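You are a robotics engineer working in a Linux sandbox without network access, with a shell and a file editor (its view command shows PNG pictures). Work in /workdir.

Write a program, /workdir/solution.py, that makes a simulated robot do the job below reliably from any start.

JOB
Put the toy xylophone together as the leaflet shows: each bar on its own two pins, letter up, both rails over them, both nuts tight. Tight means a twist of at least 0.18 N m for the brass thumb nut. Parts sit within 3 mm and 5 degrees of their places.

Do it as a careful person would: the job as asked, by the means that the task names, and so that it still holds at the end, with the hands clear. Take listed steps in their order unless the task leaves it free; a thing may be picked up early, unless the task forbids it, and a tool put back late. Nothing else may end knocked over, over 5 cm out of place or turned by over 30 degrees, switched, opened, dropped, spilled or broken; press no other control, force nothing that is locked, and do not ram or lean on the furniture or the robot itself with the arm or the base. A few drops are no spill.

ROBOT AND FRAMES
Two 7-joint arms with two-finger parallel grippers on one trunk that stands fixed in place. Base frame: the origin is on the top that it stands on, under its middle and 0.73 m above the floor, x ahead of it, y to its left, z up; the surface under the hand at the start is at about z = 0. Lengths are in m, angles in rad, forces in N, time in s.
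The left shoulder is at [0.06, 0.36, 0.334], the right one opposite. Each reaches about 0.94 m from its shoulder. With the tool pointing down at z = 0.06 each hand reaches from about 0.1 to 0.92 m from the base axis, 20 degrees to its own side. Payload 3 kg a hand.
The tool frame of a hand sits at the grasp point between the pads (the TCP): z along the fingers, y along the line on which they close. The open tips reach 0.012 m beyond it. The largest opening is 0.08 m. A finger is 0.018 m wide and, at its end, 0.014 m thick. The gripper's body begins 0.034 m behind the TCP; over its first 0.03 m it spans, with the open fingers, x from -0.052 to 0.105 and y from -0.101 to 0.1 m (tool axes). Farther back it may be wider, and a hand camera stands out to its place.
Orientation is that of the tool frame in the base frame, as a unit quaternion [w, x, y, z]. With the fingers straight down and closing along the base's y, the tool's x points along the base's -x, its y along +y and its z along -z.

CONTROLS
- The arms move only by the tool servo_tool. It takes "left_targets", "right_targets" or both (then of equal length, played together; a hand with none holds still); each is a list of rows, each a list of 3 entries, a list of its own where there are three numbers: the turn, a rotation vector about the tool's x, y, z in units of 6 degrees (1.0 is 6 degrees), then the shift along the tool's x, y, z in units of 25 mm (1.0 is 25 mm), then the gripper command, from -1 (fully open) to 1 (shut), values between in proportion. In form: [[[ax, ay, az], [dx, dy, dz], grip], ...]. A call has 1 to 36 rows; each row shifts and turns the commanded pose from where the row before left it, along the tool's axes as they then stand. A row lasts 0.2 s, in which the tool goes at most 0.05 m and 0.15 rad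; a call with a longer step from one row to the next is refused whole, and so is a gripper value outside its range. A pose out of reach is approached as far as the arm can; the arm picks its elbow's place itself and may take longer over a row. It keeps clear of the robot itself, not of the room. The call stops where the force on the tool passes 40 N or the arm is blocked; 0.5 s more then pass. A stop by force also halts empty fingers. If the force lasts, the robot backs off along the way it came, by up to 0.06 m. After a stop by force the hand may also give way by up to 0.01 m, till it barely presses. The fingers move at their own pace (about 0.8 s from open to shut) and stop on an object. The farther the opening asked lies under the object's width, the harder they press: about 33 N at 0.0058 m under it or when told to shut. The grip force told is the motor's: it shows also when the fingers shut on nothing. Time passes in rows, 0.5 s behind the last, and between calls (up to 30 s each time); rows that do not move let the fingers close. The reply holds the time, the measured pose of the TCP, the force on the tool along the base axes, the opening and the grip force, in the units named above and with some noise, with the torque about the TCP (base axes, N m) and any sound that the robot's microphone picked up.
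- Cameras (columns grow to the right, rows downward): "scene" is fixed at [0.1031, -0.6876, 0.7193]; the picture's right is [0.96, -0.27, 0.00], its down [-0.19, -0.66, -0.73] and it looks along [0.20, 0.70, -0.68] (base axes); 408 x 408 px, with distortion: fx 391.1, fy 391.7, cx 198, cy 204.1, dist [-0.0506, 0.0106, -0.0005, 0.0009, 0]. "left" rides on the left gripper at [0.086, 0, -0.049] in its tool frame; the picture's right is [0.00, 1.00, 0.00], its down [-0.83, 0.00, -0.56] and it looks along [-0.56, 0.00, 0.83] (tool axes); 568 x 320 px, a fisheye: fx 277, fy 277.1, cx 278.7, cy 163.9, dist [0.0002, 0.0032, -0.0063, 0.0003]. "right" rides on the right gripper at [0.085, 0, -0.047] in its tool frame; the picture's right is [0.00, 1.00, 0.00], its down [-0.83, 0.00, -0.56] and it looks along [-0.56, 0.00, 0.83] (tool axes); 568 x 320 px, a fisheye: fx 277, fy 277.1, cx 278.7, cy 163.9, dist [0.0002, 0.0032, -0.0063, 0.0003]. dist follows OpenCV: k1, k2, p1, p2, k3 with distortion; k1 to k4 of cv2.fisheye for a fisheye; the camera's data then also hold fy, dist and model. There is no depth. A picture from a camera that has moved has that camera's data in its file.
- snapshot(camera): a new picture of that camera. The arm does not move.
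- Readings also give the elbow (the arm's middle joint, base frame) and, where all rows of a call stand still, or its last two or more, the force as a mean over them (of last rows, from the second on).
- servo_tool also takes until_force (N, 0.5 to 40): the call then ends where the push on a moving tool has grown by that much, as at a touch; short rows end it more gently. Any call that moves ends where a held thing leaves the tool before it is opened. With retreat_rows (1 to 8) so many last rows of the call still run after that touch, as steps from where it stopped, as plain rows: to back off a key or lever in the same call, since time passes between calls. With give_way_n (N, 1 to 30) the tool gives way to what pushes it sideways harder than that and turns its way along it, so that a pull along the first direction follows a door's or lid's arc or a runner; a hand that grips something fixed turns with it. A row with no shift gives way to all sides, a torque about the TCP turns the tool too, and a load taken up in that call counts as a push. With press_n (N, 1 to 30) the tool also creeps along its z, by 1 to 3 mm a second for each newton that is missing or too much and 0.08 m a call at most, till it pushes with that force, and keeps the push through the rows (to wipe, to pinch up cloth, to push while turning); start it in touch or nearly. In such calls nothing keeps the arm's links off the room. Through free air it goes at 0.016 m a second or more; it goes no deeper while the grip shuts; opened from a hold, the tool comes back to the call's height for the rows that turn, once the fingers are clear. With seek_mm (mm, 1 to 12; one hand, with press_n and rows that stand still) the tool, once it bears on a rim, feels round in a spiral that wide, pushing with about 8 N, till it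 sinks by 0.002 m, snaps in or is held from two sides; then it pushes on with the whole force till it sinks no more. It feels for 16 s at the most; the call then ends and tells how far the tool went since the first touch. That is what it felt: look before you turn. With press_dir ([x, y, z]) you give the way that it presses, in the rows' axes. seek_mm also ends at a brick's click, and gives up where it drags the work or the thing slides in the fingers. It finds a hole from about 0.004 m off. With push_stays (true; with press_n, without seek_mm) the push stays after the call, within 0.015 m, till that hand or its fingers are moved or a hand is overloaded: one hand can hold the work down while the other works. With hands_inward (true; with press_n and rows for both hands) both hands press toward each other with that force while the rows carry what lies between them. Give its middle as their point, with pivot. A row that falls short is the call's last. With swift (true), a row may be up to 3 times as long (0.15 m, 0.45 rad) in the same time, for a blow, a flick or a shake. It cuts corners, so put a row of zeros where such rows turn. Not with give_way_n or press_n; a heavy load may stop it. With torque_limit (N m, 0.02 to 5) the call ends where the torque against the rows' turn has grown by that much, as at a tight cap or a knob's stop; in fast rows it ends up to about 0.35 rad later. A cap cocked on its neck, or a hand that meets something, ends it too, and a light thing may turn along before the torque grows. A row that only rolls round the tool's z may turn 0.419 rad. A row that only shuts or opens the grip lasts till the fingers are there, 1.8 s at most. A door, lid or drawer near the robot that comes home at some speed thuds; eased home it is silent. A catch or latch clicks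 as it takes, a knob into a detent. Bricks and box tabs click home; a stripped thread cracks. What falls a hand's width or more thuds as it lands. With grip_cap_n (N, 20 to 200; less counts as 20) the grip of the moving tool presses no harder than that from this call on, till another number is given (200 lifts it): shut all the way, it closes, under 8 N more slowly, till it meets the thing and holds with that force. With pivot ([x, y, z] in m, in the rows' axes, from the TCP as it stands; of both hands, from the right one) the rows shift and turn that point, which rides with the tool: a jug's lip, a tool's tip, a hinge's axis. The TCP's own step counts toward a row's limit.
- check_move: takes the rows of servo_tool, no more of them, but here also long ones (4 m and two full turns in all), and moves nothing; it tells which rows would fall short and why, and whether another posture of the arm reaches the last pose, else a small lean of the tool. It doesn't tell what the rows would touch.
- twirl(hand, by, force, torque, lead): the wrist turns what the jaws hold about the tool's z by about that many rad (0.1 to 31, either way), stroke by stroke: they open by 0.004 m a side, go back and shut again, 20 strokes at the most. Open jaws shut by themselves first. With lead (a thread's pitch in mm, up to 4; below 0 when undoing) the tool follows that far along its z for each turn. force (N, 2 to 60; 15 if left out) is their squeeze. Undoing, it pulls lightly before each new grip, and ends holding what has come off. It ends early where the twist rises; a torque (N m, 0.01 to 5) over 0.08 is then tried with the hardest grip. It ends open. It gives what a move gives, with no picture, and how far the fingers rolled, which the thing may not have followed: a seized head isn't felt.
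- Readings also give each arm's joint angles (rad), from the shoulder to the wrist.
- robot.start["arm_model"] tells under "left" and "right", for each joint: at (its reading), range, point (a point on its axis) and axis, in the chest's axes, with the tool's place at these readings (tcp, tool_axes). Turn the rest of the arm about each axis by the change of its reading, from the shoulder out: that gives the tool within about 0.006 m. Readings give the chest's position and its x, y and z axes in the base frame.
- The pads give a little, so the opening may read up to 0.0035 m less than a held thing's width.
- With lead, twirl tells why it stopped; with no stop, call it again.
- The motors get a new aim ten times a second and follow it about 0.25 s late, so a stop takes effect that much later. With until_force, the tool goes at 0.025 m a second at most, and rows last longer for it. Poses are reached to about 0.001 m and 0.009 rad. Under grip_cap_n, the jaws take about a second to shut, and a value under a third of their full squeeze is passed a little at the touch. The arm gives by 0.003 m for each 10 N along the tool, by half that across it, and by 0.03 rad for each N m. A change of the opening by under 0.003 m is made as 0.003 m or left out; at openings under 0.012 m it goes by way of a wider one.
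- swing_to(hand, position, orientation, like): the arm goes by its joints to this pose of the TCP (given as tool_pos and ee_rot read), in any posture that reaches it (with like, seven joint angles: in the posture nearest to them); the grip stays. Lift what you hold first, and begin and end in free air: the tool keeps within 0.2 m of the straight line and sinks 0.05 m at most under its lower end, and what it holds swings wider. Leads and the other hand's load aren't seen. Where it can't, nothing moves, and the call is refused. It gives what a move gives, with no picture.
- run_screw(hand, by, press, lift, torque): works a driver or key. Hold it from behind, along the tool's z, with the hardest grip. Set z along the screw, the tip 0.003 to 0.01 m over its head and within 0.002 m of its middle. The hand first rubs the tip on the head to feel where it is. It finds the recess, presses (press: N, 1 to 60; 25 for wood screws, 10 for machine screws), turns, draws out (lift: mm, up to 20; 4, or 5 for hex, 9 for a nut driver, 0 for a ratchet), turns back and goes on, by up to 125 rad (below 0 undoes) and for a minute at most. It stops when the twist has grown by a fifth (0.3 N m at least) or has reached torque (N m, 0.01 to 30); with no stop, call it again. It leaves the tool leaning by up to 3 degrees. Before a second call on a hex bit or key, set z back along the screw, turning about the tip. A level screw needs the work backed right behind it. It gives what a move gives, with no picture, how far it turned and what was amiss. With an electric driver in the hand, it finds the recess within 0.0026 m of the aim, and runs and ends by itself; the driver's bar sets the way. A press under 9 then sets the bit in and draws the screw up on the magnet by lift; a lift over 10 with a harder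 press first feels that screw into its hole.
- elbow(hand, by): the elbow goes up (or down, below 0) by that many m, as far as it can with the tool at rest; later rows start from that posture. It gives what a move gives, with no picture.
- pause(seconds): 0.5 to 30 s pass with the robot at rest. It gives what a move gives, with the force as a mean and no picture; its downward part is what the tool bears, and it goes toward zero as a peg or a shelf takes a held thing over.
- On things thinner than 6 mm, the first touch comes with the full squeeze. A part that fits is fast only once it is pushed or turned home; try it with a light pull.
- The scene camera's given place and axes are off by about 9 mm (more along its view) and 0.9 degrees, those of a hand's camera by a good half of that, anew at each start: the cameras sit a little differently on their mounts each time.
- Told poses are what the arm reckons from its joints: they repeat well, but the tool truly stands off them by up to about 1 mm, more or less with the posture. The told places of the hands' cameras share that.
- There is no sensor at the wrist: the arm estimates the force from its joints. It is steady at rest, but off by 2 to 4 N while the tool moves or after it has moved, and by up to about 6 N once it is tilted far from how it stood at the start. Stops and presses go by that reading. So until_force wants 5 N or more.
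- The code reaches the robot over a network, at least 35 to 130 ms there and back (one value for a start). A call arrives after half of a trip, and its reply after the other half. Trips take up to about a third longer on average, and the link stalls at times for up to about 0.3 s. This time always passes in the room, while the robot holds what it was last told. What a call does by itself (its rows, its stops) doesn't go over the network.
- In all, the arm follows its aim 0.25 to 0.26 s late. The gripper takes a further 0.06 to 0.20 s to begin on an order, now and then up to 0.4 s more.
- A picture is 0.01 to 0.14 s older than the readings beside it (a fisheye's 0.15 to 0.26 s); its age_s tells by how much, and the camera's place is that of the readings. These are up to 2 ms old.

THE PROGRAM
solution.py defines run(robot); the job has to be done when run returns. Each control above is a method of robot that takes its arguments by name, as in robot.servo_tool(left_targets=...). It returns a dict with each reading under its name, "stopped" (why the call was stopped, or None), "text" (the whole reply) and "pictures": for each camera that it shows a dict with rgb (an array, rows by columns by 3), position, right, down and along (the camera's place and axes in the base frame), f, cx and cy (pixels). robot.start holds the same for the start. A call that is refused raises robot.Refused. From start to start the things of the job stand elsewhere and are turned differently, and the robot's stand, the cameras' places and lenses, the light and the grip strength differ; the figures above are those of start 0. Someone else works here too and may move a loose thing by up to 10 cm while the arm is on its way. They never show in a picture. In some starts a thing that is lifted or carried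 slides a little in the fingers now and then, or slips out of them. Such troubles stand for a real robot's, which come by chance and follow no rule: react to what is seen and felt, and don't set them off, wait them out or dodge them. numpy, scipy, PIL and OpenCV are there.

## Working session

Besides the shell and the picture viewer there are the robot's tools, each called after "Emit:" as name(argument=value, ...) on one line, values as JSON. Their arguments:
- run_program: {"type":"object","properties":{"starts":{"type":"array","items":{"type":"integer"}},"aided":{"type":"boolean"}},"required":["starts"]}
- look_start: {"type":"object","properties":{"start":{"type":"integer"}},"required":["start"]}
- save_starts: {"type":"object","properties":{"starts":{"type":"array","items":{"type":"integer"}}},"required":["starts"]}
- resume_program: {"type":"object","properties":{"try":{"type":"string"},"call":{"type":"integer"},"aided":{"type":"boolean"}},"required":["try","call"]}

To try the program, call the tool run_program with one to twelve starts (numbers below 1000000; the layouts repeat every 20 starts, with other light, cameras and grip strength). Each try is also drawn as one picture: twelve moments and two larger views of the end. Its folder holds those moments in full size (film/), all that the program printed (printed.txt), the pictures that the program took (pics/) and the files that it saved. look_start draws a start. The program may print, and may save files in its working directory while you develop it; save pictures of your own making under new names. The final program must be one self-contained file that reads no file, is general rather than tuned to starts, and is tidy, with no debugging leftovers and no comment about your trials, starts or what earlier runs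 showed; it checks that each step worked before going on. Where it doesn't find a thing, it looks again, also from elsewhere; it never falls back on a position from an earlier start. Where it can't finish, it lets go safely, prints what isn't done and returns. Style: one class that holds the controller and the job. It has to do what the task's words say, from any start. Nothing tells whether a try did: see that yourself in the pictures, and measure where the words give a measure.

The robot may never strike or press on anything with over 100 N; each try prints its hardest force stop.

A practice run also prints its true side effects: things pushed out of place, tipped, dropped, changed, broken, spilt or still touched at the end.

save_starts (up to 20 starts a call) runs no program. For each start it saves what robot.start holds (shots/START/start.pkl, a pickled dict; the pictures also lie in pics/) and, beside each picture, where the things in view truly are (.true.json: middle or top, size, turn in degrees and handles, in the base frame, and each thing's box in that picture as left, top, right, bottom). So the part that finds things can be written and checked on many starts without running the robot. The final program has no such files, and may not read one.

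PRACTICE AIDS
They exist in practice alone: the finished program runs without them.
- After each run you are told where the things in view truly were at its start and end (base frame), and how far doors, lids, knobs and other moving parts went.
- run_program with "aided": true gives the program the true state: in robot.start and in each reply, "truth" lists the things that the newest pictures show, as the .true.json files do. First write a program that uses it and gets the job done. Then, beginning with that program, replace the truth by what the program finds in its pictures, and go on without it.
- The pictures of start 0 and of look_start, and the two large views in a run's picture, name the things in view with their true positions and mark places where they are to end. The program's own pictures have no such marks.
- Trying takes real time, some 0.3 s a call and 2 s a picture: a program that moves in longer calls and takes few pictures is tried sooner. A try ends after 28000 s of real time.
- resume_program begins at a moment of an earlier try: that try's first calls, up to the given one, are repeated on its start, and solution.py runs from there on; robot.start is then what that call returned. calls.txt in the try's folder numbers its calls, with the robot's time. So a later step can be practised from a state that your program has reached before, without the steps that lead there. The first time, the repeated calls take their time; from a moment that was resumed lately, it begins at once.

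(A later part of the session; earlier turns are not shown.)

```bash
cd /workdir/dev; wc -l src/*; cat src/a_head.py
```

```text
  529 src/a_head.py
  392 src/b_job.py
  314 src/c_job.py
  178 src/d_job.py
   10 src/e_run.py
 1423 total
"""Puts the toy xylophone together: eight tone bars, two keeper rails and two thumb nuts.

Things are found by colour and outline in the hand cameras' pictures and then measured by fitting
their shapes to the edges there. Poses are 4 x 4 matrices in the base frame, in m and rad.
"""
from itertools import product
from types import SimpleNamespace as Record

import cv2
import numpy as np
from scipy import ndimage
from scipy.optimize import minimize
from scipy.spatial.transform import Rotation

X, Y, Z = np.eye(3)
MM = 0.001
DEG = np.pi / 180
SIDES = {"left": 1, "right": -1}
TIP = 12 * MM               # the finger tips' reach beyond the TCP
HOVER = 0.115               # the TCP's height from which the hand goes down
CLEAR = 0.078               # the height above which a hand or its load is clear of the toy
BITE = 6.5 * MM             # how far down a bar's or rail's sides the finger tips go
NUT_BITE = 10.5 * MM        # and how far down a nut's
GRAIN = 2.5 * MM            # the cells of the maps in which things are searched for
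THREAD = 12 * np.pi         # how far a nut runs free from its stud's lead-in down to the rail
TIGHT = 0.22                # the twist that a nut has to stand, in N m
GENTLY = {"step": 0.004, "until_force": 8}
LOOKOUTS = [(0.36, 0.01), (0.33, 0.3), (0.33, -0.3), (0.2, -0.1), (0.2, 0.1), (0.46, 0.25), (0.46, -0.25),
            (0.33, 0.45), (0.33, -0.45)]

# The toy. The frame's x runs from its wide to its narrow end.
BARS = [("red", "C", 151, -119.5), ("orange", "D", 144, -86.5), ("yellow", "E", 137, -53.5),
        ("green", "F", 130, -20.5), ("teal", "G", 122, 20.5), ("blue", "A", 115, 53.5),
        ("purple", "B", 108, 86.5), ("pink", "C", 101, 119.5)]   # colour, letter, length, place
TAPER = 0.0579
LEAN = 27 * DEG             # the leaflet's, from upright
FELT_TOP, PIN_TOP, POST_TOP, DOWEL_TOP, STUD_TOP = 31.0, 46.5, 47.5, 59.0, 69.0
BOARD_TOP, PEG_TOP = 8.0, 30.0      # of the boards on which the parts come

# Each material's colours, from shaded to glossy, as (log R/G, log B/G, log brightness).
TONES = {name: np.array(ends) for name, ends in {
    "red": [(1.05, -0.06, 4.3), (0.45, -0.03, 5.1)],
    "orange": [(0.58, -0.98, 4.4), (0.36, -0.30, 5.1)],
    "yellow": [(0.18, -0.95, 4.7), (0.07, -0.38, 5.3)],
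    "green": [(-0.72, -0.66, 4.1), (-0.22, -0.22, 5.3)],
    "teal": [(-0.90, 0.03, 4.0), (-0.30, 0.00, 5.1)],
    "blue": [(-0.42, 0.58, 4.3), (-0.08, 0.26, 5.2)],
    "purple": [(0.40, 0.74, 4.1), (0.08, 0.21, 5.3)],
    "pink": [(0.53, 0.26, 4.7), (0.27, 0.16, 5.3)],
    "brass": [(0.24, -0.75, 3.1), (0.25, -1.15, 4.6)],
    "mirrored": [(0.20, -0.70, 2.9), (-0.20, -0.72, 2.9)],     # brass in which the mat shows
    "white": [(0.01, -0.07, 4.7), (0.01, -0.04, 5.4)],
    "wood": [(0.16, -0.28, 4.2), (0.21, -0.40, 5.0)],
    "board": [(0.20, -0.20, 3.5), (0.11, -0.27, 4.6)],
    "mat": [(-0.35, -0.19, 3.6), (-0.30, -0.15, 4.7)],
    "steel": [(-0.03, -0.02, 3.8), (-0.03, -0.02, 4.5)],
    "dark": [(0.00, 0.00, 2.4), (0.00, 0.00, 3.8)]}.items()}


def unit(v):
    return v / (np.linalg.norm(v, axis=-1, keepdims=True) + 1e-12)


def pose(place=(0, 0, 0), turn=(0, 0, 0)):
    """The pose with this place and this rotation vector."""
    matrix = np.eye(4)
    matrix[:3, :3], matrix[:3, 3] = Rotation.from_rotvec(turn).as_matrix(), place
    return matrix


def inverse(matrix):
    return np.linalg.inv(matrix)


def carry(matrix, points):
    return points @ matrix[:3, :3].T + matrix[:3, 3]


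def turn_of(matrix):
    return Rotation.from_matrix(matrix[..., :3, :3]).as_rotvec()


def yaw_of(matrix):
    return np.arctan2(matrix[1, 0], matrix[0, 0])


def tilt_of(matrix):
    return np.arccos(np.clip(matrix[2, 2], -1, 1))


def level(matrix, height):
    """The pose laid flat at this height."""
    return pose([*matrix[:2, 3], height], Z * yaw_of(matrix))


def raised(matrix, by):
    return pose(Z * by) @ matrix


def angle_of(matrix):
    return np.linalg.norm(turn_of(matrix))


def grid(xs, ys, zs):
    return np.stack(np.meshgrid(xs, ys, zs, indexing="ij"), -1)


AS_IT_IS = np.eye(4)
HALF_TURN = pose(turn=Z * np.pi)
DOWNWARD = pose(turn=Y * np.pi)


# ---------------------------------------------------------------- shapes

def solid(kind, stuff, centre, size, yaw=0.0, rim=0.0):
    """A box, a plate (only its top's edges show), a rod, a drum or a hole's mouth; in mm."""
    return Record(kind=kind, stuff=stuff, pose=pose(np.array(centre) * MM, Z * yaw),
                  half=np.array(size) * MM / 2, rim=rim * MM, trust=1.0)


def upright(kind, stuff, x, y, foot, top, width):
    return solid(kind, stuff, [x, y, (foot + top) / 2], [width, width, top - foot])


def mouths(places, half_height, width):
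    """The upper and lower mouths of holes that go through a part."""
    both = [solid("mouth", "dark", [x, 0, half_height], [width, width, 0]) for x in places * 2]
    for mouth in both[len(places):]:
        mouth.pose = pose(turn=X * np.pi) @ mouth.pose
    return both


def beam_y(x):
    return 34.8 - TAPER * x


def thing(name, kind, solids, looks, height, **more):
    """Something to be found. Its pose is None till then; height is where its top is expected.

    A part also has its seat on the frame, and the heights above that at which it meets its pins
    (entry) and at which the hand lets go of it (drop).
    """
    return Record(name=name, kind=kind, solids=solids, looks=looks, height=height * MM,
                  pose=None, home=None, done=False, loose=kind == "nut", misses=[], **more)


def make_frame():
    solids = [solid("box", "wood", [x, 0, 8], [31, length, 12], rim=2)
              for x, length in ((-135.3, 160), (135.3, 120))]
    for side in (-1, 1):
        middle, yaw = side * beam_y(0), -side * np.arctan(TAPER)
        solids += [solid("box", "wood", [0, middle, 21], [312, 17.7, 14], yaw, rim=2),
                   solid("plate", "white", [0, middle, FELT_TOP - 1.2], [268, 12, 2.4], yaw),
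                   upright("rod", "steel", 0, middle, FELT_TOP, POST_TOP, 10.6),
                   upright("rod", "steel", 0, middle, POST_TOP, STUD_TOP, 6)]
        solids += [upright("rod", "steel", x, side * beam_y(x), FELT_TOP, PIN_TOP - 1.5, 4.2)
                   for *_, x in BARS]
        for x in (-145.7, 145.7):
            solids += [upright("rod", "wood", x, side * beam_y(x), 28, POST_TOP, 12.7),
                       upright("rod", "wood", x, side * beam_y(x), POST_TOP, DOWEL_TOP - 3, 6)]
    return thing("frame", "frame", solids, {"wood", "white"}, 28)


def make_bar(colour, letter, length, x):
    solids = [solid("box", colour, [0, 0, 0], [length, 24, 9], rim=0.7)]
    solids += mouths([-beam_y(x), beam_y(x)], 4.5, 5.7)
    seat = pose(np.array([x, 0, FELT_TOP + 4.5]) * MM, Z * np.pi / 2)
    looks = {colour, "brass"} if colour == "yellow" else {colour}
    return thing(colour + " bar", "bar", solids, looks, 25, seat=seat, letter=letter,
                 entry=(PIN_TOP - FELT_TOP) * MM, drop=BITE + 1.5 * MM)


def make_rail(side):
    solids = [solid("plate", "white", [0, 0, 0], [310, 16, 9])] + mouths([-146, 0, 146], 4.5, 7.3)
    seat = pose(np.array([0, side * beam_y(0), POST_TOP + 4.5]) * MM, Z * -side * np.arctan(TAPER))
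    return thing("keeper rail", "rail", solids, {"white", "steel"}, 25, seat=seat,
                 entry=(STUD_TOP - POST_TOP) * MM, drop=1 * MM)


def make_nut(side):
    solids = [upright("drum", "brass", 0, 0, -2.8, 9, 25.2), upright("drum", "brass", 0, 0, -9, -2.8, 12)]
    seat = pose(np.array([0, side * beam_y(0), POST_TOP + 18]) * MM)
    return thing("thumb nut", "nut", solids + mouths([0], 9, 6.3), {"brass", "mirrored", "yellow"}, 18,
                 seat=seat, entry=(STUD_TOP - POST_TOP - 9) * MM, drop=7.5 * MM, turned=0.0)


def make_leaflet():
    """The leaflet, found by its lower margin. Its x points away from the robot, the way the sheet leans."""
    sheet = solid("box", "white", [67, 0, 132], [14, 450, 305])
    sheet.pose = sheet.pose @ pose(turn=Y * LEAN)
    margin = solid("plate", "white", [12, 0, 0], [24, 442, 0])
    return thing("leaflet", "leaflet", [margin], {"white", "steel"}, 0, sheet=sheet)


MAST_FOOT = upright("rod", "dark", 0, 0, 0, 95, 70)


def finger_solids(opening):
    reach = opening / MM / 2
    return [solid("box", "dark", [0, side * (reach + out), z], size) for side in (-1, 1)
            for out, z, size in ((8.5, 1, [22, 20, 26]), (20, -27, [30, 40, 36]))]


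def shows_no_holes(part):
    """Whether this is a rail on its edge: its holes are then lost in the shade of its sides."""
    return part.kind == "rail" and abs(part.pose[2, 1]) > 0.7


def settled(part):
    """The part's pose without a lean so slight that it is more likely a flaw of the measurement."""
    up = part.pose[2, :3]
    if part.kind == "nut":
        return part.pose if abs(up[2]) < np.cos(8 * DEG) else pose(part.pose[:3, 3], X * np.pi * (up[2] < 0))
    lean = (np.arctan2(-up[1], up[2]) + np.pi / 4) % (np.pi / 2) - np.pi / 4
    return part.pose @ pose(turn=X * lean * (abs(lean) < 5 * DEG))


def top_grip(part, along=0.0):
    """The tool's pose, in the part's axes, in which it holds the upright part from above."""
    return pose([along, 0, 9 * MM + TIP - NUT_BITE if part.kind == "nut" else 4.5 * MM + TIP - BITE]) @ DOWNWARD


def side_grips(part):
    """Grips on a bar or a rail as (tool's pose in its axes, width, dislike): square to it, and more upright."""
    up, half, rail = part.pose[2, :3], part.solids[0].half, part.kind == "rail"
    plumb, slope = np.arctan2(-up[1], up[2]), np.arcsin(up[0])
    square, shares = np.round(plumb / (np.pi / 2)) * np.pi / 2, np.linspace(-0.9, 0.9, 15)
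    lean = abs(plumb - square)
    for askew, pitch in product([0, *np.arange(lean, 16 * DEG, -12 * DEG)], {0, slope * (abs(slope) > 16 * DEG)}):
        rolled = pose(turn=X * (square + np.copysign(askew, plumb - square)))
        corners = np.abs(carry(inverse(rolled), half * [[0, 1, 1], [0, 1, -1]]))
        top, (_, across, widest_at) = corners[:, 2].max(), corners[corners[:, 1].argmax()]
        bite = min(top + widest_at + 3 * MM, 20 * MM) if askew else BITE
        deepest = 4.5 * MM if rail and square == askew == 0 else 0
        for along, deeper in product(shares * np.abs(shares) ** 0.5 * half[0], {0, deepest}):
            grip = rolled @ pose([along, 0, top - bite - deeper], Y * pitch) @ pose(TIP * Z) @ DOWNWARD
            yield grip, 2 * across, (abs(along) / (0.01 if rail else 0.02) + 5 * (abs(along) > 0.045)
                                     + (deeper < deepest) + 3 * (askew + abs(pitch))
                                     + 6 * max(0, lean - askew - 20 * DEG))


def nut_grips(nut):
    """Grips on a nut as (tool's pose in its axes, width, dislike): on its head's rim or, if need be, by its ends."""
    up, head, width = nut.pose[2, :3], pose(3 * MM * Z), 2 * nut.solids[0].half[0]
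    high_side, from_head = np.arctan2(up[1], up[0]), inverse(head) @ top_grip(nut)
    if abs(up[2]) > 0.96:
        tips = (nut.pose @ head)[2, 3] + from_head[2, 3] - TIP
        from_head = raised(from_head, max(0, (BOARD_TOP + 1.5) * MM - tips) * (up[2] > 0))
        slants = [(side, np.pi * (up[2] < 0), 0) for side in np.arange(0, 180, 45) * DEG]
    else:
        slants = [(high_side + aside, tilt_of(nut.pose) - lean, abs(aside))
                  for lean, aside in product(np.arange(-10, 41, 5) * DEG, np.arange(-24, 25, 12) * DEG)]
    for side, slant, aside in slants:
        yield pose(turn=Z * side) @ head @ pose(turn=Y * slant) @ from_head, width, abs(slant) + 0.5 * aside
    if abs(up[2]) < 0.2:
        yield pose(turn=Z * high_side) @ pose(turn=Y * np.pi / 2) @ pose(turn=Z * np.pi / 2) @ from_head, 18 * MM, 2.5


def hand_points(opening):
    """Points on and between the finger tips' ends, and on the rest of the hand's underside, in the tool's axes."""
    tips = grid(np.linspace(-9, 9, 7) * MM, np.linspace(-1, 1, 24) * (opening / 2 + 14 * MM), TIP)
    backs = grid(np.linspace(-8, 8, 3) * MM, np.array([-1, 1]) * (opening / 2 + 19 * MM), -14 * MM)
    body = grid(np.linspace(-0.052, 0.03, 12), np.linspace(-0.1, 0.1, 28), -0.034)
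    camera = grid(np.linspace(0.036, 0.105, 10), np.linspace(-0.03, 0.03, 9), -0.034)
    return tips.reshape(-1, 3), np.vstack([points.reshape(-1, 3) for points in (backs, body, camera)])


def lowest_point(solids):
    """The height of the lowest point of some boxes and drums."""
    drops = [s.half[0] * np.hypot(*s.pose[2, :2]) + s.half[2] * abs(s.pose[2, 2]) if s.kind == "drum"
             else np.abs(s.pose[2, :3]) @ s.half for s in solids]
    return min(s.pose[2, 3] - drop for s, drop in zip(solids, drops))


def placed(solids, matrix, **changes):
    return [Record(**{**vars(s), "pose": matrix @ s.pose, **changes}) for s in solids]


def grown(solids, by):
    return [Record(**{**vars(s), "half": s.half + by}) for s in solids]


def outline(shape, eye):
    """Points on a solid's outline as seen from the eye, with tangents and outward normals."""
    eye, half, pieces, lines = carry(inverse(shape.pose), eye), shape.half, [], []
    if shape.kind in ("rod", "drum"):
        slant = np.arccos(min(1.0, half[0] / (np.hypot(*eye[:2]) + 1e-9)))
        for angle in np.arctan2(eye[1], eye[0]) + np.array([-slant, slant]):
            normal = np.array([np.cos(angle), np.sin(angle), 0])
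            lines.append((normal * half[0], 2, normal))
    if shape.kind in ("drum", "mouth"):
        angles = np.linspace(0, 2 * np.pi, 48 if half[0] > 8 * MM else 20, endpoint=False)
        out = np.stack([np.cos(angles), np.sin(angles), 0 * angles], 1)
        for end in (1, -1) if shape.kind == "drum" else (1,):
            ring = out * half[0] + Z * end * half[2]
            if shape.kind == "mouth":
                shown, normals = unit(eye - ring)[:, 2] > 0.3, out
            else:
                shown = (end * eye[2] > half[2]) != (np.sum((eye - ring) * out, 1) > 0)
                normals = unit(out + Z * end)
            pieces.append((ring[shown], np.cross(Z, out)[shown], normals[shown]))
    if shape.kind in ("box", "plate"):
        top = max([*np.eye(3), *-np.eye(3)], key=lambda face: face @ shape.pose[2, :3])
        for axis, first, second in [(a, s, t) for a in range(3) for s in (-1, 1) for t in (-1, 1)]:
            corner = np.roll([0.0, first, second], axis)
            edge = corner * (half - shape.rim)
            if shape.kind == "plate":
                if corner @ top > 0:
                    lines.append((edge, axis, corner - top))
            elif np.sum(corner * (eye - edge) > 0) == 1:
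                normal = unit(np.cross(eye - edge, np.eye(3)[axis]))
                normal *= np.sign(normal @ corner)
                lines.append((edge + shape.rim * normal, axis, normal))
    for middle, axis, normal in lines:
        length, tangent = half[axis] - shape.rim - 1.5 * MM, np.eye(3)[axis]
        if length > 0:
            count = int(length / (1.5 * MM if length > 0.03 else 0.75 * MM)) + 1
            points = middle + np.linspace(-length, length, count)[:, None] * tangent
            pieces.append((points, np.tile(tangent, (count, 1)), np.tile(normal, (count, 1))))
    points, tangents, normals = np.concatenate([np.zeros((3, 0, 3)), *map(np.array, pieces)], 1)
    axes = shape.pose[:3, :3].T
    return carry(shape.pose, points), tangents @ axes, normals @ axes


def ray_entries(eye, points, solids):
    """Where the rays from the eye (0) through the points (1) enter each solid; inf for a miss."""
    poses, half = np.array([s.pose for s in solids]), np.array([s.half for s in solids])[:, None]
    start = (eye - poses[:, None, :3, 3]) @ poses[:, :3, :3]
    way = (points - eye) @ poses[:, :3, :3] + 1e-12
    first, last = np.sort([(-half - start) / way, (half - start) / way], 0)
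    first, last = first.max(2), last.min(2)
    rods = np.array([s.kind in ("rod", "drum") for s in solids])
    start, way = start[rods, :, :2], way[rods, :, :2]
    speed = np.sum(way ** 2, 2)
    nearest = -np.sum(start * way, 2) / speed
    inside = nearest ** 2 - (np.sum(start ** 2, 2) - half[rods, :, 0] ** 2) / speed
    inside = np.sqrt(np.maximum(inside, 0))
    first[rods] = np.maximum(first[rods], nearest - inside)
    last[rods] = np.minimum(last[rods], nearest + inside)
    return np.where((first < last) & (last > 0), first, np.inf)


# ---------------------------------------------------------------- pictures

def pixels(lens, points):
    """The fisheye's pixels of points given in the camera's axes."""
    radius = np.hypot(points[..., 0], points[..., 1]) + 1e-12
    angle = np.arctan2(radius, points[..., 2])
    scale = angle * np.polyval([*lens["dist"][::-1], 1], angle ** 2) / radius
    return points[..., :2] * scale[..., None] * [lens["f"], lens["fy"]] + [lens["cx"], lens["cy"]]


def in_picture(lens, spots):
    size = np.array(lens["rgb"].shape[1::-1])
    within = np.all((spots > 3) & (spots < size - 4), -1)
    return within & (np.linalg.norm(spots - size / 2, axis=-1) < size[0] / 2)


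def colours_at(lens, spots):
    spots = spots.astype(np.float32)
    return cv2.remap(lens["rgb"].astype(np.float32), spots, None, cv2.INTER_CUBIC).clip(0)


def tone_of(rgb):
    red, green, blue = np.moveaxis(np.log(rgb + 8), -1, 0)
    return np.stack([red - green, blue - green, (red + green + blue) / 3], -1)


def likeness(rgb, stuffs):
    """How likely it is that each pixel shows one of these materials."""
    spread = np.array([0.065, 0.075, 0.35])
    tone, odds = tone_of(rgb) / spread, {}
    for name, (shaded, glossy) in TONES.items():
        off, span = tone - shaded / spread, (glossy - shaded) / spread
        off -= np.clip(off @ span / (span @ span), 0, 1)[..., None] * span
        odds[name] = np.exp(-0.5 * np.sum(off ** 2, -1))
    return sum(odds[name] for name in stuffs) / (sum(odds.values()) + 1e-3)


def contrast(stuff, behind):
    """The weights that turn a step in tone into 1 for this material's edge in front of that one."""
    if stuff == "dark":
        return -Z
    back = TONES[behind].mean(0) if behind else np.array([0, -0.2, 4.2])
    step = TONES[stuff].mean(0) - back
    weights = step * [1, 1, 0.15]
    return weights / (weights @ step + 1e-3)


def find_edges(lens, spots, normals, contrasts, reach):
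    """The offset along each normal of the likeliest edge within reach, and its strength."""
    steps = np.arange(-reach - 3, reach + 4)
    strip = spots[:, None] + steps[:, None] * normals[:, None]
    sideways = (normals[:, ::-1] * [1, -1])[:, None]
    rgb = sum(colours_at(lens, strip + k * sideways) for k in (-1, 0, 1)) / 3
    slope, tone = np.linalg.norm(rgb[:, 2:] - rgb[:, :-2], axis=2), tone_of(rgb)
    fitting = np.clip(2.5 * np.einsum("nsk,nk->ns", tone[:, 1:-5] - tone[:, 5:-1], contrasts), 0, 1)
    before, here, after = slope[:, 1:-3], slope[:, 2:-2], slope[:, 3:-1]
    score = ((here >= before) & (here > after)) * fitting * here / (here + 15)
    score *= np.exp(-0.5 * (steps[3:-3] / (0.7 * reach)) ** 2)
    offsets = steps[3:-3] + 0.5 * (before - after) / np.minimum(before - 2 * here + after, -1e-6)
    best = np.arange(len(spots)), score.argmax(1)
    return np.where(score[best] > 0.12, offsets[best], 0), np.where(score[best] > 0.12, score[best], 0)


def attitudes(part, cloud):
    """Poses that the part may have if it fills this cloud of points."""
    middle, half = cloud.mean(0), part.solids[0].half[0]
    if part.kind == "nut":
        return [pose(middle - 2 * MM * Z, Z * yaw * DEG) @ pose(turn=Y * tilt * DEG) @ pose(-2.5 * MM * Z)
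                for tilt, yaw in [(0, 0), (180, 0), *product((41, 90), range(0, 360, 30))]]
    core = cloud
    for _ in range(4):
        middle = core.mean(0)
        axis = np.linalg.svd(core - middle, full_matrices=False)[2][0]
        apart = np.linalg.norm(np.cross(cloud - middle, axis), axis=1)
        core = cloud[apart <= np.percentile(apart, 70)]
    first, last = np.percentile((core - middle) @ axis, (0.5, 99.5))
    along = pose(middle, Z * np.arctan2(axis[1], axis[0])) @ pose(turn=-Y * np.arcsin(axis[2]))
    return [along @ pose(X * shift, X * roll * DEG) for shift in ((first + last) / 2, first + half, last - half)
            for roll in (0, 30, -30, 60, -60, 90)]


def glyph(letter):
    """The letter as it is printed on a bar, at four pixels to the mm."""
    sheet = cv2.putText(np.zeros((120, 120), np.uint8), letter, (20, 95), cv2.FONT_HERSHEY_SIMPLEX, 3, 255, 12)
    left, top, width, height = cv2.boundingRect(sheet)
    sheet = cv2.resize(sheet[top:top + height, left:left + width], (44, 51), interpolation=cv2.INTER_AREA)
    return np.pad(sheet, 5).astype(np.float32)


def footprint(solids, yaw):
    """A filter that answers to the solids' shape from above, less a margin round it."""
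    corners = np.array([[-1, -1, 0], [1, -1, 0], [1, 1, 0], [-1, 1, 0]])
    angles = np.arange(12) * np.pi / 6
    circle = np.stack([np.cos(angles), np.sin(angles), 0 * angles], 1)
    shapes = [carry(pose(turn=Z * yaw) @ s.pose, (circle if s.kind == "drum" else corners) * s.half)
              [:, 1::-1] / GRAIN for s in solids if s.kind in ("box", "plate", "drum")]
    middle = np.abs(np.vstack(shapes)).max(0).astype(int) + 6
    mask = np.zeros(2 * middle[::-1] + 1, np.uint8)
    for shape in shapes:
        cv2.fillConvexPoly(mask, np.round((shape + middle) * 16).astype(np.int32), 1, shift=4)
    margin = cv2.dilate(mask, cv2.getStructuringElement(cv2.MORPH_ELLIPSE, (9, 9))) - mask
    return (mask / mask.sum() - margin / margin.sum()).astype(np.float32)


# ---------------------------------------------------------------- arms

def make_arm(model, chest):
    tool = np.eye(4)
    tool[:3, :3] = Rotation.from_matrix(np.transpose(model["tool_axes"])).as_matrix()
    tool[:3, 3] = model["tcp"]
    return Record(at=np.array(model["at"]), limits=np.array(model["range"]).T, tool=chest @ tool,
                  points=carry(chest, np.array(model["point"])),
                  axes=unit(np.array(model["axis"]) @ chest[:3, :3].T))


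def forward(arm, postures):
    """The tool's pose and the joints' points and axes in each posture."""
    link, points, axes = np.tile(np.eye(4), (len(postures), 1, 1)), [], []
    for point, axis, angle in zip(arm.points, arm.axes, (postures - arm.at).T):
        points.append(link[:, :3] @ [*point, 1])
        axes.append(link[:, :3, :3] @ axis)
        link[:, :3, :3] = link[:, :3, :3] @ Rotation.from_rotvec(np.outer(angle, axis)).as_matrix()
        link[:, :3, 3] = points[-1] - link[:, :3, :3] @ point
    return link @ arm.tool, np.stack(points, 1), np.stack(axes, 1)


REST = np.array([-0.15, -0.45, 0, 2.45, 0, 1.15, -0.15])
JOINT_WEIGHTS = np.array([1, 1, 1, 1, 0.7, 0.7, 0.4])


def distance(change):
    """The size of a change of posture."""
    return np.linalg.norm(change * JOINT_WEIGHTS, axis=-1)


def jacobian(tools, points, axes):
    return np.concatenate([np.cross(axes, tools[:, None, :3, 3] - points), 0.3 * axes], 2)


def solve(arm, goal, postures):
    """Postures near the given ones that put the tool at the goal, and which of them do."""
    for _ in range(35):
        tools, points, axes = forward(arm, postures)
        miss = np.hstack([goal[:3, 3] - tools[:, :3, 3], 0.3 * turn_of(goal @ inverse(tools))])
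        rates = jacobian(tools, points, axes)
        damped = rates.transpose(0, 2, 1) @ rates + 1e-4 * np.eye(6)
        step = (rates @ np.linalg.solve(damped, miss[..., None]))[..., 0]
        step /= np.maximum(1, 2 * np.abs(step).max(1, keepdims=True))
        postures = np.clip(postures + step, arm.limits[0] + 0.04, arm.limits[1] - 0.04)
    return postures, np.linalg.norm(miss, axis=1) < 0.5 * MM


# Balls that cover an arm. Links: joint, share of the way to the next one, shift along its axis, radius.
LINK_BALLS = np.array([(1, 0, -0.07, 0.06), (1, 0, 0.07, 0.06), (1, 0.5, 0, 0.06), (1, 0.9, 0, 0.06),
                       (3, 0, -0.05, 0.06), (3, 0, 0.05, 0.06), (3, 0.3, 0, 0.08), (3, 0.62, 0, 0.07),
                       (5, 0, -0.06, 0.055), (5, 0, 0.06, 0.055)])
SHOULDER, FOREARM = slice(0, 4), slice(7, None)
# The hand: x, y and z in the tool's axes, radius.
HAND_BALLS = np.array([(0, 0, -0.2, 0.055), (0, 0, -0.13, 0.05), (-0.01, 0, -0.075, 0.042),
                       (0, -0.07, -0.07, 0.035), (0, 0.07, -0.07, 0.035), (0.082, 0, -0.062, 0.028),
                       (0, -0.04, -0.012, 0.024), (0, 0.04, -0.012, 0.024), (0, 0, -0.006, 0.018)])
NO_LOAD = np.zeros((0, 4))
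# The gaps wanted to the toy, the other arm, the leaflet, the window sill and the things beside the mat.
BERTHS = np.array([0, 0, 0.03, 0.02, 0.01])[:, None]


def balls(tools, points, axes, load=NO_LOAD):
    """The middles and radii of the balls round the links, the hand and, last, its load."""
    joint, share, shift = LINK_BALLS[:, 0].astype(int), LINK_BALLS[:, 1:2], LINK_BALLS[:, 2:3]
    links = points[:, joint] * (1 - share) + points[:, joint + 1] * share + axes[:, joint] * shift
    held = np.vstack([HAND_BALLS, load])
    hand = held[:, :3] @ tools[:, :3, :3].transpose(0, 2, 1) + tools[:, None, :3, 3]
    return np.concatenate([links, hand], 1), np.r_[LINK_BALLS[:, 3], held[:, 3]]


def corner_gaps(beyond, radii):
    """The least gap of each posture's balls to a block, from how far they are beyond its faces."""
    beyond = np.array(beyond)
    return (np.linalg.norm(beyond.clip(0), axis=0) + beyond.max(0).clip(None, 0) - radii).min(1)


def ball_gaps(middles, radii, others, their_radii):
    """The least gap of each posture's balls to those others."""
    apart = np.linalg.norm(middles[:, :, None] - others[:, None], axis=3)
    return (apart - radii[:, None] - their_radii).min((1, 2))
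```

```bash
cd /workdir/dev; cat src/b_job.py
```

```text
class Unfinished(Exception):
    """The job can't be carried on."""


class Xylophone:
    """The controller of both arms and the job that they do."""

    def __init__(self, robot):
        self.robot, self.now = robot, dict(robot.start)
        self.chance, self.refused, self.fell_short = np.random.default_rng(0), [], []
        chest = pose(self.now["chest position"])
        chest[:3, :3] = np.transpose(self.now["chest axes"])
        self.arms = {hand: make_arm(self.now["arm_model"][hand], chest) for hand in SIDES}
        self.jaws = {hand: -1.0 for hand in SIDES}
        self.load = {hand: None for hand in SIDES}
        self.mount = {hand: np.eye(4) for hand in SIDES}
        self.camera_in_tool = {hand: inverse(self.tool(hand)) @ self.told_camera(self.now["pictures"][hand])
                               for hand in SIDES}
        self.frame, self.leaflet = make_frame(), make_leaflet()
        self.bars = [make_bar(*bar) for bar in BARS]
        self.rails, self.nuts = ([make(side) for side in (-1, 1)] for make in (make_rail, make_nut))
        self.parts = self.bars + self.rails + self.nuts

    # ------------------------------------------------------------ moving

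    def tool(self, hand):
        w, *vector = self.now[hand + "_ee_rot"]
        return pose(self.now[hand + "_tool_pos"], Rotation.from_quat([*vector, w]).as_rotvec())

    def posture(self, hand):
        return np.array(self.now[hand + "_joint angles"], float)

    def call(self, control, **arguments):
        """Runs a control and keeps its readings; True if nothing stopped it."""
        reply = getattr(self.robot, control)(**arguments)
        self.now.update(reply)
        return not reply["stopped"]

    def slide(self, hand, goal, step=0.02, **feel):
        """Moves the tool straight to the goal; True if it got there."""
        start = self.tool(hand)
        way = inverse(start) @ goal
        shift, turn = way[:3, 3], turn_of(way)
        count = int(max(np.linalg.norm(shift) / step, np.linalg.norm(turn) / 0.1)) + 1
        rows = [[list(turn / count / (6 * DEG)),
                 list(shift @ pose(turn=turn * k / count)[:3, :3] / count / 0.025), self.jaws[hand]]
                for k in range(count)]
        for first in range(0, count, 36):
            if not self.call("servo_tool", **{hand + "_targets": rows[first:first + 36]}, **feel):
                return False
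        miss = inverse(goal) @ self.tool(hand)
        return np.linalg.norm(miss[:3, 3]) < 4 * MM and angle_of(miss) < 2 * DEG

    def roll(self, hand, angle, step, **feel):
        """Rolls the tool about its own z, clockwise for a thing below it."""
        count = int(np.ceil(abs(angle) / step - 1e-6))
        rows = [[[0, 0, angle / count / (6 * DEG)], [0, 0, 0], self.jaws[hand]]] * count
        return self.call("servo_tool", **{hand + "_targets": rows}, **feel)

    def room_to_roll(self, hand):
        arm = self.arms[hand]
        return abs(arm.limits[int(arm.axes[6] @ arm.tool[:3, 2] > 0), 6] - self.posture(hand)[6])

    def set_jaws(self, hand, opening, squeeze=200):
        self.jaws[hand] = float(np.clip(1 - opening / 0.04, -1, 1))
        self.call("servo_tool", **{hand + "_targets": [[[0, 0, 0], [0, 0, 0], self.jaws[hand]]]}, grip_cap_n=squeeze)

    def rise(self, hand):
        """Lifts the tool, and with it the lowest end of its load, clear of the toy."""
        tool, part = self.tool(hand), self.load[hand]
        lacking = HOVER - tool[2, 3]
        if part:
            lacking = max(lacking, CLEAR + 0.01 - lowest_point(placed(part.solids[:1], tool @ part.in_hand)))
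        if lacking > 5 * MM:
            self.slide(hand, raised(tool, lacking), step=0.012)

    def gaps(self, hand, postures, floor):
        """Each posture's gaps to the room, its gaps to the robot itself, and its kinematics."""
        arm, other, part = self.arms[hand], self.other(hand), self.load[hand]
        load = NO_LOAD
        if part:
            along = np.linspace(-1, 1, 9)[:, None] * part.solids[0].half[0] * X
            load = np.c_[carry(part.in_hand, along), np.full(9, 0.013)]
        chain = forward(arm, postures)
        middles, radii = balls(*chain, load)
        rest, rest_radii = balls(*forward(self.arms[other], self.posture(other)[None]))
        room = [(middles[..., 2] - radii).min(1) - floor, ball_gaps(middles, radii, rest, rest_radii) - 0.06,
                *self.side_gaps(middles, radii)]
        far = middles[:, FOREARM], radii[FOREARM]
        column = arm.points[0] - np.linspace(0.05, 0.3, 6)[:, None] * Z
        mast = np.linspace(0.02, 0.4, 9)[:, None] * Z
        bulge = 0.045 * np.maximum(0, -np.sin(postures[:, 4]))      # the forearm's, toward the shoulder
        own = [ball_gaps(*far, column[None], 0.085), ball_gaps(*far, mast[None], 0.01),
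               ball_gaps(*far, middles[:, SHOULDER], radii[SHOULDER]) - bulge]
        return np.array(room), np.array(own), chain

    def side_gaps(self, middles, radii):
        """The gaps to the leaflet, to the window sill behind it and to what stands beside the mat."""
        edge, half = (pose([0.45, 0, 0]), 0.3) if self.leaflet.pose is None else (self.leaflet.pose, 0.225)
        x, y, z = np.moveaxis(carry(inverse(edge), middles), -1, 0)
        blocks = ([z * np.sin(LEAN) - x * np.cos(LEAN), np.abs(y) - half, z - 0.265],
                  [0.16 - x, z - 0.3], [0.58 - np.abs(y), z - 0.125])
        return [corner_gaps(beyond, radii) for beyond in blocks]

    def risk(self, hand, postures, floor=CLEAR):
        """A cost that grows toward the room, the robot, the joints' ends and refused postures; and the hits."""
        room, own, chain = self.gaps(hand, postures, floor)
        limits = self.arms[hand].limits
        cost = (2 * np.logaddexp(0, (BERTHS - room) / (0.006 + BERTHS / 4)).sum(0)
                + 1.4 * np.logaddexp(0, -own / 0.012).sum(0)
                + 2 * np.exp(-np.minimum(postures - limits[0], limits[1] - postures) / 0.12).sum(1))
        for refused in self.refused:
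            cost += np.exp(-(distance(postures - refused) / 0.4) ** 2)
        return cost, (room[:-1].min(0) < 0) | (own.min(0) < 0), chain

    @staticmethod
    def other(hand):
        return "right" if hand == "left" else "left"

    def choices(self, hand, goals, depth, dislike):
        """Postures for the goals, best first, from which the tool can also go down by depth."""
        arm, found = self.arms[hand], []
        for index in np.argsort(dislike):
            if found and dislike[index] > max(found[0].cost - 1, min(dislike)):
                break
            seeds = self.chance.uniform(*arm.limits, (600, 7))
            seeds[:100] = self.posture(hand) + self.chance.normal(0, 0.4, (100, 7)) * [1, 1, 1, 1, 1, 1, 5]
            high, good = solve(arm, goals[index], seeds)
            low, reached = solve(arm, raised(goals[index], -depth), high)
            cost = (0.4 if self.load[hand] else 0.15) * distance(high - self.posture(hand))
            cost += dislike[index] + 0.3 * distance(low - high)
            if not depth:       # views agree best when taken from like postures
                cost += 0.5 * np.linalg.norm((high - self.posture(hand))[:, :6], axis=1)
            for postures, floor in ((high, CLEAR), (low, -1)):
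                risk, hits, chain = self.risk(hand, postures, floor)
                cost += risk + 0.02 / (np.linalg.svd(jacobian(*chain), compute_uv=False)[:, -1] + 0.01)
                good &= reached & ~hits
            found += [Record(cost=c, posture=q, index=index) for c, q in zip(cost[good], high[good])]
            found.sort(key=lambda choice: choice.cost)
        return found

    def route(self, hand, end, shake):
        """Postures that lead clear of everything to the end, with a load kept low and level; or None."""
        start, limits, loaded = self.posture(hand), self.arms[hand].limits, bool(self.load[hand])
        legs = int(distance(end - start) / (0.45 if loaded else 0.9) + shake) + 1
        each = 8 if loaded else 6
        shares = np.arange(each * legs + 1) / each
        blend = np.clip(1 - np.abs(shares[:, None] - np.arange(legs + 1)), 0, 1)

        def with_ends(flat):
            return np.vstack([start, flat.reshape(-1, 7), end])

        def cost_and_slope(flat):
            stops = with_ends(flat)
            probes = (blend @ stops)[:, None] + np.vstack([np.zeros(7), 1e-5 * np.eye(7)])
            cost, _, (tools, _, _) = self.risk(hand, probes.reshape(-1, 7))
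            if loaded:
                cost += 8 * (1 + tools[:, 2, 2]) + ((tools[:, 2, 3] - HOVER) / 0.04) ** 2
            cost, steps = cost.reshape(-1, 8) / each, np.diff(stops, axis=0)
            slope = blend.T @ (cost[:, 1:] - cost[:, :1]) / 1e-5
            pull = 2 * steps * JOINT_WEIGHTS ** 2
            return cost[:, 0].sum() + np.sum(pull * steps), (slope[1:-1] - 2 * np.diff(pull, axis=0)).ravel()

        flat = (np.linspace(start, end, legs + 1)[1:-1] + self.chance.normal(0, 0.3 * shake, 7)).ravel()
        if legs > 1:
            flat = minimize(cost_and_slope, flat, jac=True, method="L-BFGS-B", options={"maxiter": 80},
                            bounds=np.tile(limits.T + [0.08, -0.08], (legs - 1, 1))).x
        room = self.gaps(hand, blend @ with_ends(flat), CLEAR)[0]
        clear = np.all(room.min(1) > np.c_[room[:, [0, -1]], BERTHS / 2].min(1) - 2 * MM)
        return with_ends(flat)[1:] if clear else None

    def swing(self, hand, posture, splits=2):
        """Goes by the joints to the posture, in shorter swings if a long one is refused."""
        tool = forward(self.arms[hand], posture[None])[0][0]
        x, y, z, w = Rotation.from_matrix(tool[:3, :3]).as_quat()
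        try:
            return self.call("swing_to", hand=hand, position=list(tool[:3, 3]), orientation=[w, x, y, z],
                             like=list(posture))
        except self.robot.Refused:
            self.refused.append(posture)
            halves = (self.posture(hand) + posture) / 2, posture
            return splits > 0 and all(self.swing(hand, half, splits - 1) for half in halves)

    def go(self, hand, posture, tries):
        stops = self.route(hand, posture, min(tries, 2))
        return stops is not None and all(self.swing(hand, stop) for stop in stops)

    def travel(self, hand, goals, depth=0.0, dislike=None):
        """Takes the tool through free air to the best of the goals; gives its index, or None."""
        self.rise(hand)
        self.refused = self.fell_short[-6:]
        for tries in range(7):
            if self.load[hand] and not self.holds(hand):
                self.let_go(hand)
                break
            choices = self.choices(hand, goals, depth, dislike or [0] * len(goals))[:3 * tries + 1]
            if not choices:
                break
            if self.go(hand, choices[-1].posture, tries):
                return choices[-1].index
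        return None

    def park(self, hand):
        """Takes an arm out of the other one's way; False if it found no way there."""
        self.rise(hand)
        self.refused = []
        return distance(self.posture(hand) - REST) < 0.3 or any(self.go(hand, REST, tries) for tries in range(7))

    def holds(self, hand):
        part = self.load[hand]
        return bool(part) and 5 * MM < self.now[hand + "_opening"] < part.width + 3 * MM

    # ------------------------------------------------------------ seeing

    @staticmethod
    def told_camera(lens):
        axes = np.stack([lens["right"], lens["down"], lens["along"]], 1)
        return pose(lens["position"], turn_of(axes))

    def snap(self, hand, aim=None):
        self.call("pause", seconds=0.5)
        lens = self.robot.snapshot(camera=hand)["pictures"][hand]
        return Record(hand=hand, lens=lens, told=self.told_camera(lens), tool=self.tool(hand), aim=aim,
                      fingers=placed(finger_solids(self.now[hand + "_opening"]), self.tool(hand)))

    def camera(self, view):
        return view.told @ self.mount[view.hand]

    def project(self, view, points):
        return pixels(view.lens, carry(inverse(self.camera(view)), points))

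    def viewpoint(self, hand, spot, yaw, height, lean=20 * DEG):
        """The tool's pose from which its camera, this high above the spot, looks at it."""
        tool = pose(turn=Z * yaw) @ pose(turn=Y * lean) @ DOWNWARD
        camera = tool @ self.camera_in_tool[hand]
        sight = camera[:3, 2] - 0.08 * camera[:3, 1]
        tool[:3, 3] = spot + sight * height / sight[2] - camera[:3, 3]
        return tool

    def look(self, hand, spot, height, yaws=(0, 90, 180, -90), lean=20 * DEG):
        """A view of the spot from above, or None if the hand can't get there."""
        ways = list(product(yaws, (0, -15, 15, 30), (0, 0.06)))
        goals = [self.viewpoint(hand, spot, yaw * DEG, height + up, lean + more * DEG) for yaw, more, up in ways]
        index = self.travel(hand, goals, dislike=[abs(more) / 15 + up / 0.04 for _, more, up in ways])
        return None if index is None else self.snap(hand, spot)

    def others(self, subject):
        """The solids of all that is known to stand or lie on the table, but for the subject's."""
        lying = [other for other in (self.frame, *self.parts) if other.pose is not None and not other.done
                 and not any(other is this for this in (subject, *self.load.values()))]
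        solids = [MAST_FOOT] + [s for other in lying for s in placed(other.solids, other.pose) if s.kind != "mouth"]
        return solids + ([] if self.leaflet.pose is None else placed([self.leaflet.sheet], self.leaflet.pose))

    def surroundings(self, subject, view):
        """The solids that may hide the subject in the view or stand behind it."""
        solids, part = view.fingers + self.others(subject), self.load[view.hand]
        if part and part is not subject:
            solids += placed([s for s in part.solids if s.kind != "mouth"], view.tool @ part.in_hand)
        return solids

    def edges(self, subject, view, reach):
        """Points of the subject's outline that the view should show, and the edges found near them."""
        shapes = placed(subject.solids[:1] if shows_no_holes(subject) else subject.solids, subject.pose)
        eye = self.camera(view)[:3, 3]
        pieces = [outline(shape, eye) for shape in shapes]
        owner = np.repeat(np.arange(len(shapes)), [len(piece[0]) for piece in pieces])
        points, tangents, normals = (np.vstack(column) for column in zip(*pieces))
        spots = self.project(view, points)
        keep = in_picture(view.lens, spots)
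        if keep.sum() < 5:
            return None
        owner, points, tangents, normals, spots = (a[keep] for a in (owner, points, tangents, normals, spots))
        solids, own = shapes + self.surroundings(subject, view), (owner, np.arange(len(owner)))
        stuffs, seen = np.array([s.stuff for s in solids]), True
        for shift in (-0.7 * MM, 0.7 * MM):
            entries = ray_entries(eye, points + shift * normals, solids)
            entries[own] = np.inf
            seen &= entries.min(0) > 0.995
        behind = np.where(np.isfinite(entries.min(0)), stuffs[entries.argmin(0)],
                          "mat" if subject is self.frame else "")
        seen &= behind != stuffs[owner]
        across = unit(self.project(view, points + 1e-4 * tangents) - spots)[:, ::-1] * [1, -1]
        across *= np.sign(np.sum(across * (self.project(view, points + 1e-4 * normals) - spots), 1))[:, None]
        pairs = list(zip(stuffs[owner], behind))
        table = {pair: contrast(*pair) for pair in set(pairs)}
        offsets, strength = find_edges(view.lens, spots, across, np.array([table[p] for p in pairs]), reach)
        rates = np.stack([np.sum((self.project(view, points + 1e-5 * axis) - spots) * across, 1)
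                          for axis in np.eye(3)], 1) / 1e-5
        trust = np.array([s.trust for s in shapes])[owner]
        return Record(points=points[seen], rates=rates[seen], offsets=offsets[seen], spots=spots[seen],
                      strength=strength[seen], trust=trust[seen])

    def fit(self, subject, views, slack, reaches, calibrate=False):
        """Moves the subject, and the camera on its mount if asked, till its outline lies on the edges.

        slack is how far it may be off: mm along and degrees about its axes. Gives the share of the
        outline that has an edge on it in the end: of the edges that fix its x or its y, whichever is less.
        """
        give = np.r_[np.array(slack) * np.repeat([MM, DEG], 3),
                     np.array([4, 4, 8, 8, 8, 8]) * (1e-3 if calibrate else 1e-9)]
        moved, hand = np.zeros(12), views[0].hand
        for reach in reaches:
            found = [(view, self.edges(subject, view, reach)) for view in views]
            found = [(view, edges) for view, edges in found if edges]
            if sum(len(edges.points) for _, edges in found) < 15:
                return 0.0
            rates = np.vstack([np.hstack([self.twist_rates(subject.pose, edges),
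                                          -self.twist_rates(self.camera(view), edges)])
                               for view, edges in found]) * give
            offsets, strength, trust = (np.concatenate([getattr(edges, name) for _, edges in found])
                                        for name in ("offsets", "strength", "trust"))
            step = np.zeros(12)
            for width in (1.0, 0.5, 0.25):
                weights = strength * trust / (1 + ((offsets - rates @ step) / (width * reach)) ** 2) / reach ** 2
                step = np.linalg.solve(rates.T @ (weights[:, None] * rates) + np.eye(12),
                                       rates.T @ (weights * offsets) - moved)
            moved += step
            subject.pose = subject.pose @ pose(*np.split((step * give)[:6], 2))
            if calibrate:
                self.mount[hand] = self.mount[hand] @ pose(*np.split((step * give)[6:], 2))
        matched = (strength > 0) / (1 + ((offsets - rates @ step) / 2.5) ** 2)
        telling = trust[:, None] * unit(rates[:, :2] / give[:2])[:, give[:2] >= MM] ** 4
        return float(np.min(matched @ telling / (telling.sum(0) + 1)))

    @staticmethod
    def twist_rates(body, edges):
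        """How the edges' offsets change as a body shifts along and turns about its own axes."""
        rates = edges.rates @ body[:3, :3]
        return np.hstack([rates, np.cross(carry(inverse(body), edges.points), rates)])

    def shows(self, subject, view, points):
        """How much the view looks like the subject at each point, from -0.4 up; 0 where it can't tell."""
        spots, eye = self.project(view, points), self.camera(view)[:3, 3]
        seen = in_picture(view.lens, spots)
        for shape in self.surroundings(subject, view):
            if shape.kind != "rod" and (shape.stuff in subject.looks or shape.pose[2, 3] > CLEAR):
                seen[seen] = np.isinf(ray_entries(eye, points[seen], grown([shape], 2 * MM))[0])
        columns, rows = np.moveaxis(np.round(spots).astype(int) * seen[..., None], -1, 0)
        shown = likeness(view.lens["rgb"].astype(float), subject.looks) - 0.4
        if subject.kind == "rail":      # the floor and the robot are as pale, but broader
            broad = ndimage.minimum_filter(ndimage.uniform_filter(shown, 5), 33) > 0
            shown[ndimage.maximum_filter(broad, 41) & (shown > 0)] = 0
        return shown[rows, columns] * seen

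    def map_of(self, subject, view):
        """Points all over the table at the subject's height, and how much they look like it."""
        points = grid(np.arange(0.0, 0.68, GRAIN), np.arange(-0.62, 0.66, GRAIN), subject.height)[:, :, 0]
        steep = unit(self.camera(view)[:3, 3] - points)[..., 2] > 0.42
        return points, (self.shows(subject, view, points) * steep).astype(np.float32)

    def search(self, subject, view, within=0.26):
        """Level poses near the view's aim where it shows the subject's colours and shape, best first."""
        points, shown = self.map_of(subject, view)
        first, last = {"frame": (0, 360), "leaflet": (-24, 25), "nut": (0, 1)}.get(subject.kind, (0, 180))
        yaws = np.arange(first, last, 3) * DEG
        scores = np.array([cv2.filter2D(shown, -1, footprint(subject.solids, yaw),
                                        borderType=cv2.BORDER_CONSTANT) for yaw in yaws])
        best, found = scores.max(0) * (np.linalg.norm(points - view.aim, axis=-1) < within), []
        drop = subject.height if subject is self.frame else subject.solids[0].half[2]
        while len(found) < 8 and best.max() > 0.15:
            at = np.unravel_index(best.argmax(), best.shape)
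            yaw = yaws[scores[:, at[0], at[1]].argmax()]
            found.append(Record(score=best[at], pose=pose(points[at] - Z * drop, Z * yaw)))
            best[np.linalg.norm(points - points[at], axis=-1) < 0.014] = 0
        return found

    def hulls(self, part, views):
        """The largest lumps of points near the part's last place that all the views show in its colours."""
        reach = np.arange(-1, 1, 0.02) * (part.solids[0].half[0] + 0.035)
        points = grid(part.pose[0, 3] + reach, part.pose[1, 3] + reach, np.arange(0, CLEAR, 2 * MM))
        inside, votes = np.ones(points.shape[:3], bool), np.zeros(points.shape[:3])
        for view in views:
            shown = self.shows(part, view, points[inside])
            votes[inside] += shown > 0
            inside[inside] = shown >= 0
        inside &= votes >= 2
        lumps, _ = ndimage.label(ndimage.binary_dilation(inside, iterations=1 if part.kind == "nut" else 3))
        sizes = np.bincount(lumps[inside], minlength=1)
        return [points[inside & (lumps == label)] for label in np.argsort(-sizes)[:3] if sizes[label] >= 50]

    def read_letter(self, bar, views):
        """Turns the bar's pose the way that its letter stands; with none to be seen, that is underneath."""
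        face, sign = grid(*[np.arange(10, -10, -0.25) * MM] * 2, 4.5 * MM)[:, :, 0], glyph(bar.letter)
        ways = [bar.pose @ over @ turn for over in (AS_IT_IS, DOWNWARD) for turn in (AS_IT_IS, HALF_TURN)]
        best, bar.pose = 0.55, max(ways, key=tilt_of)
        for way, view in product(ways, views):
            if unit(carry(inverse(way), self.camera(view)[:3, 3]))[2] > 0.3:
                paleness = np.log(colours_at(view.lens, self.project(view, carry(way, face))).min(-1) + 8)
                score = cv2.matchTemplate(paleness, sign, cv2.TM_CCOEFF_NORMED).max()
                if score > best:
                    best, bar.pose = score, way
```

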